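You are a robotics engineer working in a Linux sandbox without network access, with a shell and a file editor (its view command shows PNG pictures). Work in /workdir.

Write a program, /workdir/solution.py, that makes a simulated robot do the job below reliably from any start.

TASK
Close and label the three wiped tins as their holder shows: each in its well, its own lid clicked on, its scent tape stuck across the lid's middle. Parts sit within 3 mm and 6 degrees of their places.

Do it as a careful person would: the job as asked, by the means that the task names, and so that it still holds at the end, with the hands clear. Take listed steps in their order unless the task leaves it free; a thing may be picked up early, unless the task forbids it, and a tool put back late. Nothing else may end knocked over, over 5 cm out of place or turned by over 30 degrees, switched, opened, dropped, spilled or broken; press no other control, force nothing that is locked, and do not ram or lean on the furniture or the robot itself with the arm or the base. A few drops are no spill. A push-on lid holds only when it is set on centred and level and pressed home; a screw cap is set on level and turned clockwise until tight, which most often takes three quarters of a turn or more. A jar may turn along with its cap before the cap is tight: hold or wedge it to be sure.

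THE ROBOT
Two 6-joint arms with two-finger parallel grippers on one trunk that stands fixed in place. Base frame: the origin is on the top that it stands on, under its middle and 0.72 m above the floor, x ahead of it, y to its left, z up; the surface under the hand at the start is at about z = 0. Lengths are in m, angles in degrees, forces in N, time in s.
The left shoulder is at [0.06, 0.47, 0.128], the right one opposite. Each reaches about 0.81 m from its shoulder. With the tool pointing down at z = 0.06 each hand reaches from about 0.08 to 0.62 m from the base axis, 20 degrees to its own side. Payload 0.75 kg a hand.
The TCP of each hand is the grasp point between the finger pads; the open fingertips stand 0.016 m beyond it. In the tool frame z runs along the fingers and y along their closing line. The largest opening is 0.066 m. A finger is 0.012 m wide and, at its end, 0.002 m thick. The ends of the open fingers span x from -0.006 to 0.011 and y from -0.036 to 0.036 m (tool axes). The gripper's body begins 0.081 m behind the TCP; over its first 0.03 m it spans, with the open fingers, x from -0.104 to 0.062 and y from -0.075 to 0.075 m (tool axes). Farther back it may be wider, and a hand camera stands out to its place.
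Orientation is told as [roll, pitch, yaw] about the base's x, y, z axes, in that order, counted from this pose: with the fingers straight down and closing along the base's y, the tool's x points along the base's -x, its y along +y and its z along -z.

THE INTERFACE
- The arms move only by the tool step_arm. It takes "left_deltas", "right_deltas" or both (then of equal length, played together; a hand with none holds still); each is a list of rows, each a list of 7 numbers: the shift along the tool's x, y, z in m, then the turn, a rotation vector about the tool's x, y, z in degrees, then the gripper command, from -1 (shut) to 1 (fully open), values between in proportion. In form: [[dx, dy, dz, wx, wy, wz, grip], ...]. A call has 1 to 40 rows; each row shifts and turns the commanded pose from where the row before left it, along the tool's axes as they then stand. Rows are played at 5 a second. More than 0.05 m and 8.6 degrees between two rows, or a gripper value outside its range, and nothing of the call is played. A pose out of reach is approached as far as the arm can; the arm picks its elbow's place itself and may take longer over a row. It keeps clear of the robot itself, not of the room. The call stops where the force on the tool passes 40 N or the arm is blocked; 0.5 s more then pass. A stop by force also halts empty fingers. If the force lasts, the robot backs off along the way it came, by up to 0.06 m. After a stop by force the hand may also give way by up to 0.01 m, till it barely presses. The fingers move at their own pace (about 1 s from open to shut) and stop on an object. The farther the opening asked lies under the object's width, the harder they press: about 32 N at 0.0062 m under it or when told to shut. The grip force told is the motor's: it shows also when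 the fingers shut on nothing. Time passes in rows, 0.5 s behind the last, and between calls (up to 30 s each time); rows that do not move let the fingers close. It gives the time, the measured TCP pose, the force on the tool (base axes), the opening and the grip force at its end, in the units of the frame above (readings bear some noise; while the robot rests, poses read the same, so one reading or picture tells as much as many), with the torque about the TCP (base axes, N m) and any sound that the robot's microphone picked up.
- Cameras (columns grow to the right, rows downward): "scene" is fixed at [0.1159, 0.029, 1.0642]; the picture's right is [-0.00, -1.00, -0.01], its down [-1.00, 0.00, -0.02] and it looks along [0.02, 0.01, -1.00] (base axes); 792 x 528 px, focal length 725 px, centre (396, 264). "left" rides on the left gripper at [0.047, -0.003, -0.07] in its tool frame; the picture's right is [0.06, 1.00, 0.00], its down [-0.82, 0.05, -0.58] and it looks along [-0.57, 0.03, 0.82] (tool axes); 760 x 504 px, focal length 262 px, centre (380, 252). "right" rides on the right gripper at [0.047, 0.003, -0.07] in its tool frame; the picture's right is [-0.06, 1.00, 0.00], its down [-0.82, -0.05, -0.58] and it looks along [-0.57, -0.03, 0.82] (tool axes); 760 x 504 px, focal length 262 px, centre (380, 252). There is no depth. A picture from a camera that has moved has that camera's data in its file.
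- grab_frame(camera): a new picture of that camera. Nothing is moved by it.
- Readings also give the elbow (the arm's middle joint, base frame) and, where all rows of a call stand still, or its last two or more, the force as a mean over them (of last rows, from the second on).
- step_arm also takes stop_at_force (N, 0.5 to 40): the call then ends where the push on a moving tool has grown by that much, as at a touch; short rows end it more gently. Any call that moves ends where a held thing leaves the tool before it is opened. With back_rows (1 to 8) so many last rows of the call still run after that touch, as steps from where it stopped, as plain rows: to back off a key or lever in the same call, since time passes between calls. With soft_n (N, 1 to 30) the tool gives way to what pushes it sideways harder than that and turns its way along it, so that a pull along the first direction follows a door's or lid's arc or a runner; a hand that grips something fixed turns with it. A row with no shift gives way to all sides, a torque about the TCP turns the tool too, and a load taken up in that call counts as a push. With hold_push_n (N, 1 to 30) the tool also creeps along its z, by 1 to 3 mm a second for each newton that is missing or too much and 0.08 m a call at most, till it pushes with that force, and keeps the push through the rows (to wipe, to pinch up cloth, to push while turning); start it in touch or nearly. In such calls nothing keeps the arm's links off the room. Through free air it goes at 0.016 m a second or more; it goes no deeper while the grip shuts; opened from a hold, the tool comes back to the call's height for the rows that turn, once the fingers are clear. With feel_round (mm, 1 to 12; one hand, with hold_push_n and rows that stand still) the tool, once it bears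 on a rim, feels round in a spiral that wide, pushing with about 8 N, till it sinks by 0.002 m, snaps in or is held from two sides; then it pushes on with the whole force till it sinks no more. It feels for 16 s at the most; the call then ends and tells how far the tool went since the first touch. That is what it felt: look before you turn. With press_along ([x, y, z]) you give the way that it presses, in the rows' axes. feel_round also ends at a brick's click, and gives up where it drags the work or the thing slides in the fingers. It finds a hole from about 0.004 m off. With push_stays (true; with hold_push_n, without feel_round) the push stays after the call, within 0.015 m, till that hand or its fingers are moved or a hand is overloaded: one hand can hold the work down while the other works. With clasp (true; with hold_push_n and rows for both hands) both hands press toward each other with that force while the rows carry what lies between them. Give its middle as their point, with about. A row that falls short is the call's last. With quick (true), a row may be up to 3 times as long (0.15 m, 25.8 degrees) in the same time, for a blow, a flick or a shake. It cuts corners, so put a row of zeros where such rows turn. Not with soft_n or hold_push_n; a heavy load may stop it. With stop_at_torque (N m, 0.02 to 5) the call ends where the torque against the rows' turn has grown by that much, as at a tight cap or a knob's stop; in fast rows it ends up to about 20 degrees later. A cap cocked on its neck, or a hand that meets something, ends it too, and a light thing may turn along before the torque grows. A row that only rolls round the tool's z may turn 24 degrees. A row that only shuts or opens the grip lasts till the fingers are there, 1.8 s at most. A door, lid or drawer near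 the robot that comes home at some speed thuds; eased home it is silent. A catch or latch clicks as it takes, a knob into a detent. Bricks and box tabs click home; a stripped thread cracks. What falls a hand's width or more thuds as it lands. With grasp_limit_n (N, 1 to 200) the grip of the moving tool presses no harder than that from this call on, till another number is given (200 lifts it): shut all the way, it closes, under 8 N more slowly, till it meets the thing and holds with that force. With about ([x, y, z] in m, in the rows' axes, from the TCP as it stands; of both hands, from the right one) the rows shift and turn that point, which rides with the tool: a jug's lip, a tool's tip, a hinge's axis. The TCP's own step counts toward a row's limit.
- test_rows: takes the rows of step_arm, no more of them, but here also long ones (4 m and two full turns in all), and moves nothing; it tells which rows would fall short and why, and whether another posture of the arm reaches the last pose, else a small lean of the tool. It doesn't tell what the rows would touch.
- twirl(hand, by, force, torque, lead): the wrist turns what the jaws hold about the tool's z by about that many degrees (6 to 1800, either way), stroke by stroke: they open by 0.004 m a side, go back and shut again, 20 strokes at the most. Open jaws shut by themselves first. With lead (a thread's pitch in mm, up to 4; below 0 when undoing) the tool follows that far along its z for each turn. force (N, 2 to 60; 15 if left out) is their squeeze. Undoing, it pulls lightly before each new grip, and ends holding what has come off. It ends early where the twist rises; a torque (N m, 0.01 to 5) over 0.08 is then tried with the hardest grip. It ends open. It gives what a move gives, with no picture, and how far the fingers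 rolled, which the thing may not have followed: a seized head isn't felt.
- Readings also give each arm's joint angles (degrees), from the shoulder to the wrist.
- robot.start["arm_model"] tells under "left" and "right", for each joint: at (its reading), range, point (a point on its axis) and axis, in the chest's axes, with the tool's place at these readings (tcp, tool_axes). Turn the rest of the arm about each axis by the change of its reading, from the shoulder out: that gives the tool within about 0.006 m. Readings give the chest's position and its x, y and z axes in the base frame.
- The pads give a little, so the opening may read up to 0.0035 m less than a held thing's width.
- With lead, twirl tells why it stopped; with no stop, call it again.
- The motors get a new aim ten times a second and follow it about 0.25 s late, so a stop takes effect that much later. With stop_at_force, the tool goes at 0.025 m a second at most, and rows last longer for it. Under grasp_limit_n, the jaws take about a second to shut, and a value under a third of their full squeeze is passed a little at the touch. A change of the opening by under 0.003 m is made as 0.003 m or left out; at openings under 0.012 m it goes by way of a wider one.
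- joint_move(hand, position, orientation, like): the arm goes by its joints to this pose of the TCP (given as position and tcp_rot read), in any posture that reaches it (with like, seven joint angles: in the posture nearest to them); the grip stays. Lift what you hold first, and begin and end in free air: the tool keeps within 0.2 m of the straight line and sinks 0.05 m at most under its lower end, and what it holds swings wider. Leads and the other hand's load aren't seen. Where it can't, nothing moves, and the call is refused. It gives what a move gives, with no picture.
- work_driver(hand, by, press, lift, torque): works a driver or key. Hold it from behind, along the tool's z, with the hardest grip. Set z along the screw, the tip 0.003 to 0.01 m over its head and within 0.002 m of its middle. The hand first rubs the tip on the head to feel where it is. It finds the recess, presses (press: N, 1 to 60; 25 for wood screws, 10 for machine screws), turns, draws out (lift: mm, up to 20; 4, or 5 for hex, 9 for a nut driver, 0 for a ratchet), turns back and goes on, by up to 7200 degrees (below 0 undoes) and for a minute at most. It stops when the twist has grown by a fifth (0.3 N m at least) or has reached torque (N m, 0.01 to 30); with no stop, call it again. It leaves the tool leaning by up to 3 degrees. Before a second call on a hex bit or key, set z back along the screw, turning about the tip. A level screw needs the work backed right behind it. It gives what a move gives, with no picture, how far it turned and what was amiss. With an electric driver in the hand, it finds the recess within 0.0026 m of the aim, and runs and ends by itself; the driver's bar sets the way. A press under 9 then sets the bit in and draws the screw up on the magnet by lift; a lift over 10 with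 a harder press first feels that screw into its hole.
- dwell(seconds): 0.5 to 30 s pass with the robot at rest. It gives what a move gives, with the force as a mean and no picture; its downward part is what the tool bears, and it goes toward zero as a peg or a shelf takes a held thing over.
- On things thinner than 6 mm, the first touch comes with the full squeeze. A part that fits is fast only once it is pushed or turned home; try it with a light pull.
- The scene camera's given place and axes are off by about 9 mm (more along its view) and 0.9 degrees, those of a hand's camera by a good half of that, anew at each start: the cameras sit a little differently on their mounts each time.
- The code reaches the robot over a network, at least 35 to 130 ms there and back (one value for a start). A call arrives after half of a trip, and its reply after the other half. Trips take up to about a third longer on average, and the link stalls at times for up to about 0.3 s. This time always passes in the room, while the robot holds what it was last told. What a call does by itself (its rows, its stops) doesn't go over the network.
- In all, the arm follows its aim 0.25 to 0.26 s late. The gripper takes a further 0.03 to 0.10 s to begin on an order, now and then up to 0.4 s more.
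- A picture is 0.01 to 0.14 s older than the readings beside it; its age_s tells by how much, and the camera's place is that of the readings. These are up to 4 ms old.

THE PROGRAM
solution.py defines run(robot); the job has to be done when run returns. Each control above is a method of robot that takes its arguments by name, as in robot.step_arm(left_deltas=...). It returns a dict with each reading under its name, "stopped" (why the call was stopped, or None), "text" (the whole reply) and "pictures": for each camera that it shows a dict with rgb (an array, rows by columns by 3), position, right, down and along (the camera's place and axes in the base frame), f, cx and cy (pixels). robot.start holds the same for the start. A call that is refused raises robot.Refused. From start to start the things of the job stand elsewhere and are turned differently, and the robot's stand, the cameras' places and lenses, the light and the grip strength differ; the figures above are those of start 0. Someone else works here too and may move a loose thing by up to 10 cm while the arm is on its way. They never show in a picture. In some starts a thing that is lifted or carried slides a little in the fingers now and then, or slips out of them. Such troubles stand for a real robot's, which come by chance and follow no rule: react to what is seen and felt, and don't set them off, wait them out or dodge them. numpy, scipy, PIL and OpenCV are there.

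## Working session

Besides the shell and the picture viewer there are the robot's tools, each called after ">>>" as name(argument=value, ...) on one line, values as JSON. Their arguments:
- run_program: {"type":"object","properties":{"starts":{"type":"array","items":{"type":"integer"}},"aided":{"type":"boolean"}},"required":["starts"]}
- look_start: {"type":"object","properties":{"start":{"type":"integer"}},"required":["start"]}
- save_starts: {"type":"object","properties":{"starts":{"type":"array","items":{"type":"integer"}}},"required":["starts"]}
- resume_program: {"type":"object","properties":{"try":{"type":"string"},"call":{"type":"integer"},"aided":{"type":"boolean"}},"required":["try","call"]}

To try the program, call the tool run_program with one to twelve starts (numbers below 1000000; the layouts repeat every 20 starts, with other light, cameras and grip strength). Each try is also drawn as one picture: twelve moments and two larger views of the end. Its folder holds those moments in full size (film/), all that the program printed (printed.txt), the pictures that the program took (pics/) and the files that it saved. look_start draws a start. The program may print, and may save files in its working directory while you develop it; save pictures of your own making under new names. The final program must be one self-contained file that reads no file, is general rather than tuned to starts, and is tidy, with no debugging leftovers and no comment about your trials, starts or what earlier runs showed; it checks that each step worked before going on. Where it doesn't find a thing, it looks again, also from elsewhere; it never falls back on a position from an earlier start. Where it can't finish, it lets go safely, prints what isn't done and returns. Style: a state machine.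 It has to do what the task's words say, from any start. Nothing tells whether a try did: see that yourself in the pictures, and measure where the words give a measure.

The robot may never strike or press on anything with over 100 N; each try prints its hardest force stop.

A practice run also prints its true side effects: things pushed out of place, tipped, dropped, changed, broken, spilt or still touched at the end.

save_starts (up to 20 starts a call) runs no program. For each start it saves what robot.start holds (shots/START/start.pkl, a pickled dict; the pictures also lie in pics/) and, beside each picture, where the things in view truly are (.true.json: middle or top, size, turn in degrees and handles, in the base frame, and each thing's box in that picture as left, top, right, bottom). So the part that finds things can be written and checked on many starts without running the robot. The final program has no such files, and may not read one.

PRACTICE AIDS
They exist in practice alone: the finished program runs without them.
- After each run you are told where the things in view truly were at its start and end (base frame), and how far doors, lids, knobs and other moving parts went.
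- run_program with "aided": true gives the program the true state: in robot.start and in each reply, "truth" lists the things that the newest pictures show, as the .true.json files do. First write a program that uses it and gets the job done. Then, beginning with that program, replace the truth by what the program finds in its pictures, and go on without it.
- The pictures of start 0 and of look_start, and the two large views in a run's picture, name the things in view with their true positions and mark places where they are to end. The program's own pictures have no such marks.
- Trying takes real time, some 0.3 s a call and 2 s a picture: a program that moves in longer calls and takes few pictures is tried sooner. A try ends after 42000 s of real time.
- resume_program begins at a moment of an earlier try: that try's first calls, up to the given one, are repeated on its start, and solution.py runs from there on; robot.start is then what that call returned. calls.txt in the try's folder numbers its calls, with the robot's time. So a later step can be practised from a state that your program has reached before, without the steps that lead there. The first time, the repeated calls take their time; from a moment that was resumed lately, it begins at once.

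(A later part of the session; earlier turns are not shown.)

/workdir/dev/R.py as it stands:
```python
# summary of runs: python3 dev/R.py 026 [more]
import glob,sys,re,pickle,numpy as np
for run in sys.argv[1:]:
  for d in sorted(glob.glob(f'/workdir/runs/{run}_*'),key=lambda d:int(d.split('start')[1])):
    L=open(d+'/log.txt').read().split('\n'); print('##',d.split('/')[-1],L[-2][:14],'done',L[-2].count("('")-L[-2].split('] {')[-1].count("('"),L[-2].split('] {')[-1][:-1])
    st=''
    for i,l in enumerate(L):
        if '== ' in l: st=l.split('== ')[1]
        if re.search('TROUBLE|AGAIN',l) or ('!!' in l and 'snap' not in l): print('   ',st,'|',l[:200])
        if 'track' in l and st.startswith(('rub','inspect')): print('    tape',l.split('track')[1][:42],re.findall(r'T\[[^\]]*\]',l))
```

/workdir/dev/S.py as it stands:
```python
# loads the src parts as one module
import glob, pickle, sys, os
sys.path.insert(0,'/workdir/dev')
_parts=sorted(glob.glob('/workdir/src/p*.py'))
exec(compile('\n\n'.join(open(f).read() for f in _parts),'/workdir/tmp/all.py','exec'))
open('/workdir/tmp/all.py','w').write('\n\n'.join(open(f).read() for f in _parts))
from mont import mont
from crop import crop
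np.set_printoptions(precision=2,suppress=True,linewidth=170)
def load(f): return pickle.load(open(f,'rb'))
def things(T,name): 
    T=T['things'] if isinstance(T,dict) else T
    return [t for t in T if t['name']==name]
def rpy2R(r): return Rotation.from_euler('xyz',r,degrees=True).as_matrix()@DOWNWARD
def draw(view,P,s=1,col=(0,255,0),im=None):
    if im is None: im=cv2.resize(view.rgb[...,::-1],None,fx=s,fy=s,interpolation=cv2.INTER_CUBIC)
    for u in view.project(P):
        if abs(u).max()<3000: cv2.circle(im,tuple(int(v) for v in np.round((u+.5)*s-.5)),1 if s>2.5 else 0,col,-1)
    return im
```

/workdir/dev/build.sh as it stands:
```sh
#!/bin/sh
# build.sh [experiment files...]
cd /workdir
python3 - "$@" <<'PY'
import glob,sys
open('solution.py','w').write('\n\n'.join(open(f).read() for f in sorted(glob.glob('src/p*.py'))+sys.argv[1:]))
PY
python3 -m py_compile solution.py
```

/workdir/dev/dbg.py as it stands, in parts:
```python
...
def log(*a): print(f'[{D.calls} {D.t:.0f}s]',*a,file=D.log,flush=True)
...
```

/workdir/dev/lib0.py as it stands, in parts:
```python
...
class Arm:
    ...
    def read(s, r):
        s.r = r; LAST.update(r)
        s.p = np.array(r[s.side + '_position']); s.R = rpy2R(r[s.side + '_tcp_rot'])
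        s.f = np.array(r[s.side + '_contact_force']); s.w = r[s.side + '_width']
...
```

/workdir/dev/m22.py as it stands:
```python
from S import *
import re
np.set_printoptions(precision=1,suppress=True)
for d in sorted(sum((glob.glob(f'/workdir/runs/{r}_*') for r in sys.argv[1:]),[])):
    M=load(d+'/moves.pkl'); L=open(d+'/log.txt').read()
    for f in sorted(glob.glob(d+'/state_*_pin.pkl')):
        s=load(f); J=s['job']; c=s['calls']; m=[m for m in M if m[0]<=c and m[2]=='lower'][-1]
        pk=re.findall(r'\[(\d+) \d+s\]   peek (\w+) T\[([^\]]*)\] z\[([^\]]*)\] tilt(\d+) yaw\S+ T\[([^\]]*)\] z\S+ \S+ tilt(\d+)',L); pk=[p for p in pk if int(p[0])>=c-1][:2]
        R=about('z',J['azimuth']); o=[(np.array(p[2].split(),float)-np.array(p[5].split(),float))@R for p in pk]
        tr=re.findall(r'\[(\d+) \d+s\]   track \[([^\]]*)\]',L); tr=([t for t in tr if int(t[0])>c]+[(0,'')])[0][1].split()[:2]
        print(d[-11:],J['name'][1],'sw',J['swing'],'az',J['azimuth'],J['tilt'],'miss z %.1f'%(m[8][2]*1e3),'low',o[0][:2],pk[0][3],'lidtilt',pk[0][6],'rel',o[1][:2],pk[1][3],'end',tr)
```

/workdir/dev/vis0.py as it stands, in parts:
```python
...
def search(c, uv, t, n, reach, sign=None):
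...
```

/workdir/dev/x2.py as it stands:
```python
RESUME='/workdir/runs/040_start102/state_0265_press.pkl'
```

>>> resume_program(try="040_start102", call=265, aided=true)

```text
start 102: the program ran to its end; ended at 616 s after 221 calls; force stops 0; side effects: none; picture: runs/041_start102/film.png
truly, at the start (base frame, m): tin holder middle [0.217, 0.053, 0.011], turned -89.0 degrees; wiped tin middle [0.287, 0.345, 0.023], turned -92.0 degrees; scent tape middle [0.2, -0.24, 0.07], turned 18.0 degrees; wiped tin middle [0.284, 0.269, 0.023], turned -92.0 degrees; scent tape middle [0.176, -0.147, 0.07], turned 11.0 degrees; wiped tin middle [0.289, 0.421, 0.023], turned -92.0 degrees; scent tape middle [0.188, -0.194, 0.07], turned 16.0 degrees; push lid middle [0.204, 0.272, 0.01], turned -92.0 degrees; push lid middle [0.209, 0.424, 0.01], turned -92.0 degrees; push lid middle [0.207, 0.348, 0.01], turned -92.0 degrees; wooden stick middle [0.486, 0.178, 0.046], turned -148.0 degrees; lighter middle [0.394, 0.218, 0.006], turned -60.0 degrees; lighter button middle [0.417, 0.19, 0.006], slid to -0.0 (shut 0.0, open 0.004); wooden stick middle [0.484, 0.103, 0.046], turned -108.0 degrees; plastic bowl middle [0.478, 0.176, 0.022], turned -90.0 degrees; crumpled tissue middle [0.305, 0.174, 0.009], its own corners [[0.278, 0.21, 0.006], [0.284, 0.147, 0.0], [0.332, 0.144, 0.0], [0.326, 0.199, 0.001]], 61% lying open
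truly, at the end (base frame, m): tin holder middle [0.218, 0.052, 0.011], turned -90.0 degrees; wiped tin middle [0.231, 0.131, 0.029], turned -108.0 degrees; scent tape middle [0.231, 0.13, 0.05], turned 75.0 degrees; scent tape middle [0.231, 0.052, 0.05], turned 90.0 degrees; wiped tin middle [0.232, -0.029, 0.029], turned -150.0 degrees; scent tape middle [0.232, -0.029, 0.051], turned 43.0 degrees; push lid middle [0.231, 0.131, 0.044], turned -106.0 degrees; push lid middle [0.231, 0.051, 0.044], turned -126.0 degrees; push lid middle [0.232, -0.029, 0.045], turned -139.0 degrees; fresh tissue middle [0.279, -0.45, 0.001], its own corners [[0.231, -0.395, 0.001], [0.22, -0.494, 0.0], [0.323, -0.505, 0.0], [0.332, -0.405, 0.0]], 100% lying open; enamel tray middle [0.247, 0.347, 0.005], turned -92.0 degrees; spoon middle [0.29, -0.335, 0.009], turned 6.0 degrees; tin lid middle [0.445, -0.45, 0.049], turned -50.0 degrees; probe thermometer middle [0.451, 0.38, 0.009], turned 22.0 degrees; empty tin middle [0.445, -0.45, 0.027], turned -50.0 degrees; saucepan middle [0.38, 0.57, 0.065], turned -102.0 degrees
truly, parts that move: lighter button slides from 0 (shut) to 4 (open) mm: -0 at the start, -0 to -0 on the way, -0 at the end; thermometer power button slides from 0 (shut) to 1 (open) mm: -0 at the start, -0 to -0 on the way, -0 at the end; scale power button slides from 0 (shut) to 1 (open) mm: -0 at the start, -0 to -0 on the way, -0 at the end; scale tare button slides from 0 (shut) to 1 (open) mm: -0 at the start, -0 to -0 on the way, -0 at the end; scale light button slides from 0 (shut) to 1 (open) mm: -0 at the start, -0 to -0 on the way, -0 at the end; thermometer hold button slides from 0 (shut) to 1 (open) mm: -0 at the start, -0 to -0 on the way,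 -0 at the end
```

```bash
cd /workdir; head -24 runs/041_start102/log.txt | cut -c1-200; python3 dev/R.py 041; cd dev; python3 m22.py 041; cat > n11.py <<'E'
# lid heights after the press, and where the snap came
import glob,re,sys,collections
C=collections.Counter()
for d in sorted(glob.glob('/workdir/runs/0[34]*')):
    try: L=open(d+'/log.txt').read().split('\n')
    except: continue
    st=''; sn=None; last=None
    for l in L:
        if '== ' in l:
            if st.startswith('press') and last: C[sn,last]+=1; (last!='0.038, 0.05] tilt0') and print(d,st,sn,last)
            st=l.split('== ')[1]; last=None
            if st.startswith('fetch'): sn=None
        if 'snap' in l and '!!' in l: sn=st.split()[0]
        m=re.search(r'round.*z\[(.*tilt\d+)',l)
        if m: last=m.group(1)
print(C)
E
python3 n11.py
```

```text
[265 0s] == press ('lid', 2)
[266 0s] view 43 press
[266 0s]   upd holder True surprise 0.5 [219.8  56.3  22. ] T[218.  52.  11.] z[0.0, 0.022] tilt0 yaw-90.0
[266 0s]   holder True q 0.95 68
[266 0s]   upd ('lid', 2) True surprise 0.5 [232.8 -24.7  52.3] T[231. -29.  45.] z[0.039, 0.051] tilt0 yaw-138.0
[266 0s]   round ('lid', 2) True q 0.83 0.85 90 [232.6 -24.8  52.5] tilt 2.4 T[231. -29.  45.] z[0.039, 0.051] tilt0 yaw-138.0
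[267 322s]   grip left 0 0.0 21.9 [230.8 -21.8  82.5]
[273 328s]   press 0.000 [3.3, -8.0, 10.3] [232.4 -22.3  52. ]
[274 329s]   press 0.003 [1.9, -5.7, 15.1] [232.5 -22.5  51.8]
[275 330s]   press 0.006 [3.9, -7.1, 18.0] [232.8 -22.7  51.8]
[276 331s]   press 0.009 [-0.5, 3.7, 17.9] [232.9 -22.9  51.9]
[277 332s]   press 0.012 [3.6, -6.4, 22.5] [233.  -23.   51.8]
[281 337s]   grip left 0.066 0.0659 0.0 [232.1 -23.2  82.7]
[282 337s] view 44 press
[282 337s]   upd ('lid', 2) True surprise 1.5 [233.8 -25.5  50.2] T[231. -29.  45.] z[0.039, 0.051] tilt0 yaw-138.0
[282 337s]   round ('lid', 2) True q 0.81 0.87 90 [233.5 -25.2  52.2] tilt 1.9 T[231. -29.  45.] z[0.039, 0.051] tilt0 yaw-138.0
[282 337s] == peel ('tape', 0)
[289 349s] view 45 peel_find_tapes
[289 349s]   upd ('tape', 0) True surprise 0.7 [ 201.  -237.9   70.3] T[ 200. -240.   70.] z[0.07, 0.071] tilt0 yaw18.0
[289 349s]   upd ('tape', 1) True surprise 0.6 [ 176.6 -145.7   70.3] T[ 176. -147.   70.] z[0.07, 0.071] tilt0 yaw11.0
[289 349s]   upd ('tape', 2) True surprise 0.9 [ 188.8 -191.8   70.3] T[ 188. -194.   70.] z[0.07, 0.071] tilt0 yaw16.0
[290 349s]   plan (35, 0) awk 0.0
[292 357s] view 46 peel
[292 357s]   upd ('tape', 0) True surprise 2.2 [ 201.6 -237.9   70.3] T[ 200. -240.   70.] z[0.07, 0.071] tilt0 yaw18.0
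## 041_start102 [486 616s] end done 9 
    tape  [-1.2  0.1  0.1 -0.1  0.   0.2] q 0.72 (a ['T[231. 130.  50.]', 'T[231. 131.  44.]']
    tape  [ 1.   0.   0.1 -0.1  0.  -0.2] q 0.65 (a ['T[231.  52.  50.]', 'T[231.  51.  44.]']
    tape  [ 0.2  0.3  0.1 -0.1  0.  -2.5] q 0.87 (a ['T[232. -29.  51.]', 'T[232. -29.  45.]']
41_start102 0 sw 0 az 75 52 miss z -3.0 low [ 2.2 -0.4] 0.05, 0.064 lidtilt 1 rel [-1.  -0.3] 0.05, 0.05 end ['-1.2', '0.1']
41_start102 1 sw 0 az 90 52 miss z -1.6 low [ 4. -1.] 0.05, 0.063 lidtilt 1 rel [0. 0.] 0.05, 0.05 end ['1.', '0.']
41_start102 2 sw 0 az 45 45 miss z -1.6 low [ 2.8 -0. ] 0.051, 0.063 lidtilt 1 rel [0. 0.] 0.051, 0.051 end ['0.2', '0.3']
/workdir/runs/030_start18 press ('lid', 0) None 0.037, 0.057] tilt6
/workdir/runs/033_start18 press ('lid', 1) None 0.037, 0.059] tilt7
/workdir/runs/034_start30 press ('lid', 2) press 0.039, 0.051] tilt0
/workdir/runs/040_start102 press ('lid', 2) cap 0.039, 0.051] tilt0
/workdir/runs/041_start102 press ('lid', 2) None 0.039, 0.051] tilt0
Counter({('press', '0.038, 0.05] tilt0'): 141, (None, '0.037, 0.057] tilt6'): 1, (None, '0.037, 0.059] tilt7'): 1, ('press', '0.039, 0.051] tilt0'): 1, ('cap', '0.039, 0.051] tilt0'): 1, (None, '0.039, 0.051] tilt0'): 1})
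```

```bash
cd /workdir; echo "RESUME='/workdir/runs/040_start118/state_0294_lay.pkl'" > dev/x2.py; dev/build.sh dev/dbg.py dev/x2.py
```

```text
(no output)
```

>>> resume_program(try="040_start118", call=294, aided=true)

```text
start 118: the program ran to its end; ended at 623 s after 176 calls; force stops 0; side effects: none; picture: runs/042_start118/film.png
truly, at the start (base frame, m): tin holder middle [0.265, 0.175, 0.011], turned -92.0 degrees; wiped tin middle [0.338, 0.45, 0.023], turned -90.0 degrees; scent tape middle [0.223, -0.115, 0.07], turned -3.0 degrees; wiped tin middle [0.338, 0.374, 0.023], turned -90.0 degrees; scent tape middle [0.232, -0.019, 0.07], turned -10.0 degrees; wiped tin middle [0.338, 0.526, 0.023], turned -90.0 degrees; scent tape middle [0.228, -0.067, 0.07], turned -5.0 degrees; push lid middle [0.258, 0.374, 0.01], turned -90.0 degrees; push lid middle [0.258, 0.526, 0.01], turned -90.0 degrees; push lid middle [0.258, 0.45, 0.01], turned -90.0 degrees; tin lid middle [0.495, -0.35, 0.049], turned -50.0 degrees; tin lid middle [0.562, -0.425, 0.049], turned -10.0 degrees; marker pen middle [0.49, -0.56, 0.009], turned -15.0 degrees; empty tin middle [0.495, -0.35, 0.027], turned -50.0 degrees; tongs middle [0.415, -0.625, 0.015], turned 4.0 degrees; fresh tissue middle [0.329, -0.35, 0.001], its own corners [[0.281, -0.295, 0.001], [0.27, -0.394, 0.0], [0.373, -0.405, 0.0], [0.382, -0.305, 0.0]], 100% lying open
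truly, at the end (base frame, m): tin holder middle [0.265, 0.175, 0.011], turned -92.0 degrees; wiped tin middle [0.281, 0.253, 0.029], turned -89.0 degrees; scent tape middle [0.281, 0.254, 0.05], turned 59.0 degrees; wiped tin middle [0.278, 0.174, 0.029], turned -126.0 degrees; scent tape middle [0.279, 0.174, 0.05], turned 76.0 degrees; wiped tin middle [0.276, 0.094, 0.029], turned -131.0 degrees; scent tape middle [0.276, 0.094, 0.05], turned 92.0 degrees; push lid middle [0.281, 0.253, 0.044], turned -87.0 degrees; push lid middle [0.278, 0.174, 0.044], turned -95.0 degrees; push lid middle [0.276, 0.094, 0.044], turned -131.0 degrees; enamel tray middle [0.298, 0.45, 0.005], turned -90.0 degrees; fresh tissue middle [0.329, -0.35, 0.001], its own corners [[0.281, -0.295, 0.001], [0.27, -0.394, 0.0], [0.373, -0.405, 0.0], [0.382, -0.305, 0.0]], 100% lying open; crumpled tissue middle [0.355, 0.274, 0.009], its own corners [[0.328, 0.311, 0.006], [0.334, 0.247, 0.0], [0.382, 0.244, 0.0], [0.376, 0.299, 0.001]], 61% lying open; probe thermometer middle [0.501, 0.48, 0.009], turned 22.0 degrees; tin lid middle [0.454, 0.396, 0.006], turned -90.0 degrees; tin lid middle [0.495, -0.35, 0.049], turned -50.0 degrees
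truly, parts that move: scale power button slides from 0 (shut) to 1 (open) mm: -0 at the start, -0 to -0 on the way, -0 at the end; scale tare button slides from 0 (shut) to 1 (open) mm: -0 at the start, -0 to -0 on the way, -0 at the end; scale light button slides from 0 (shut) to 1 (open) mm: -0 at the start, -0 to -0 on the way, -0 at the end; lighter button slides from 0 (shut) to 4 (open) mm: -0 at the start, -0 to -0 on the way, -0 at the end
```

```bash
cd /workdir; python3 dev/R.py 042; cd dev; python3 m22.py 042; grep -v "view \|upd" ../runs/042_start118/log.txt | cut -c1-250 | head -24
```

```text
## 042_start118 [470 623s] end done 9 
    tape  [ 0.   0.4  0.1 -0.1  0.  -1.9] q 0.83 (a ['T[281. 254.  50.]', 'T[281. 254.  44.]']
    tape  [ 0.2 -0.1  0.1 -0.1 -0.   0.5] q 0.61 (a ['T[279. 174.  50.]', 'T[278. 174.  44.]']
    tape  [ 0.  -0.6  0.2 -0.1 -0.   1.9] q 0.79 (a ['T[276.  94.  50.]', 'T[276.  94.  44.]']
42_start118 0 sw 0 az 60 35 miss z -1.2 low [0.9 0.5] 0.05, 0.059 lidtilt 0 rel [-0.5  0.9] 0.05, 0.05 end ['0.', '0.4']
42_start118 1 sw 15 az 75 45 miss z -2.5 low [ 2.2 -0.4] 0.05, 0.062 lidtilt 0 rel [0. 0.] 0.05, 0.05 end ['0.2', '-0.1']
42_start118 2 sw 30 az 90 52 miss z -1.2 low [3. 0.] 0.05, 0.063 lidtilt 0 rel [ 0. -1.] 0.05, 0.05 end ['0.', '-0.6']
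[294 0s] == lay ('tape', 0)
[295 0s]   plan (60, 35) awk 1.0
[298 387s]   round ('lid', 0) True q 0.75 0.85 90 [283.1 257.1  49.4] tilt 3.7 T[281. 255.  44.] z[0.038, 0.05] tilt0 yaw-88.0
[300 389s]   track [-0.2 -1.4  1.  -1.7 -0.3  0.1] q 0.69 (array([287.3, 260.5,  76.5]), 40, 60) T[285. 258.  76.] z[0.061, 0.092] tilt42 yaw61.0 lid [283.1 257.3  49.8] T[281. 255.  44.] z[0.038, 0.05] tilt0 yaw-88.0
[307 396s]   track [-0.1  0.1  1.  -1.4  0.1 -0.4] q 0.80 (array([285.2, 262.7,  76.3]), 40, 60) T[283. 260.  76.] z[0.06, 0.092] tilt42 yaw59.0 lid [283.  257.3  49.8] T[281. 255.  44.] z[0.038, 0.05] tilt0 yaw-88.0
[307 396s] == lower ('tape', 0)
[309 399s]   bent h 20.0 guess [ 0.4 -0.5  0. ] shift [0.9 0.6 0. ]
[311 400s]   bent h 20.5 guess [-2.4  0.6  0. ] shift [-0.3 -0.3  0. ]
[313 402s]   bent h 16.1 guess [-0.9  0.6  0. ] shift [ 0.3 -0.   0. ]
[315 404s]   bent h 11.6 guess [ 0.2 -0.2  0. ] shift [-0.3 -0.3  0. ]
[317 406s]   bent h 4.7 guess [-0.6  0.5  0. ] shift [-0.3  0.   0. ]
[320 408s]   peek lower T[281. 258.  55.] z[0.05, 0.059] tilt6 yaw59.0 T[281. 257.  44.] z[0.038, 0.05] tilt0 yaw-87.0 T[281. 256.  29.] z[0.01, 0.048] tilt0 yaw-89.0
[320 408s] == pin ('tape', 0)
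[321 411s]   grip left 0 0.0 22.8 [299.6 281.7 103.3]
[324 415s] == release ('tape', 0)
[328 421s]   peek release T[281. 254.  50.] z[0.05, 0.05] tilt0 yaw59.0 T[282. 254.  44.] z[0.037, 0.05] tilt0 yaw-87.0 T[281. 254.  29.] z[0.01, 0.048] tilt0 yaw-89.0
[328 421s] == rub ('tape', 0)
[339 439s] == inspect ('tape', 0)
[342 441s]   track [ 0.   0.4  0.1 -0.1  0.  -1.9] q 0.83 (array([282.4, 256.7,  50. ]), 0, 58) T[281. 254.  50.] z[0.05, 0.05] tilt0 yaw59.0 lid [283.  257.3  49.8] T[281. 254.  44.] z[0.038, 0.05] tilt0 yaw-87.0
[342 441s] == peel ('tape', 1)
[347 449s]   plan (55, 15) awk 3.6
[349 453s]   tape ('tape', 1) True q 0.85 [0.34, 0.98, 0.42]
[351 455s]   tape ('tape', 1) True q 0.82 [0.3, 0.92, 0.37]
[356 462s]   grip right 0.014 0.0139 0.0 [217.5 -14.7  69.2]
```

```bash
cd /workdir; dev/build.sh dev/dbg.py; grep -h "TROUBLE\|AGAIN" runs/0[34]*/log.txt | sed 's/^\[[^]]*\] //' | cut -c1-70 | sort | uniq -c | sort -rn
```

```text
     19 TROUBLE peel the tape isn't where it was
      9 TROUBLE stand_by the right hand can't reach [0.25, 0.05, 0.12]
      6 TROUBLE peel the tapes aren't to be found
      5 TROUBLE seat the left hand can't reach [ 0.3 -0.1  0.1]
      5 TROUBLE seat the left hand can't reach [ 0.2 -0.1  0.1]
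      5 TROUBLE lay the right hand finds no way to its work
      4 TROUBLE fetch the fingers found no lid
      4 TROUBLE cap the well doesn't look as it should
      3 TROUBLE survey the left camera doesn't make out its fingers and the ho
      3 TROUBLE lay the tape isn't made out in the fingers
      2 TROUBLE inspect the tape doesn't lie across the lid's middle
      1 TROUBLE press the lid doesn't sit on its tin
      1 TROUBLE press something keeps the left hand from [0.3 0.3 0.1]
      1 TROUBLE lay the tape isn't in the fingers
      1 TROUBLE lay the lid isn't where it was
      1 TROUBLE lay the left hand was stopped: stopped in row 7 (left hand): t
      1 TROUBLE lay the left hand was stopped: stopped in row 15 (left hand): 
      1 TROUBLE lay the left hand doesn't get to [0.27, 0.09, 0.12]
      1 TROUBLE lay stop
      1 TROUBLE lay something keeps the right hand from [0.3 0.2 0.1]
      1 TROUBLE finish the right hand can't reach [ 0.2 -0.4  0.2]
      1 TROUBLE fetch the left hand was stopped: stopped in row 3 (left hand):
      1 AGAIN the lid doesn't go over the tin's rim
```

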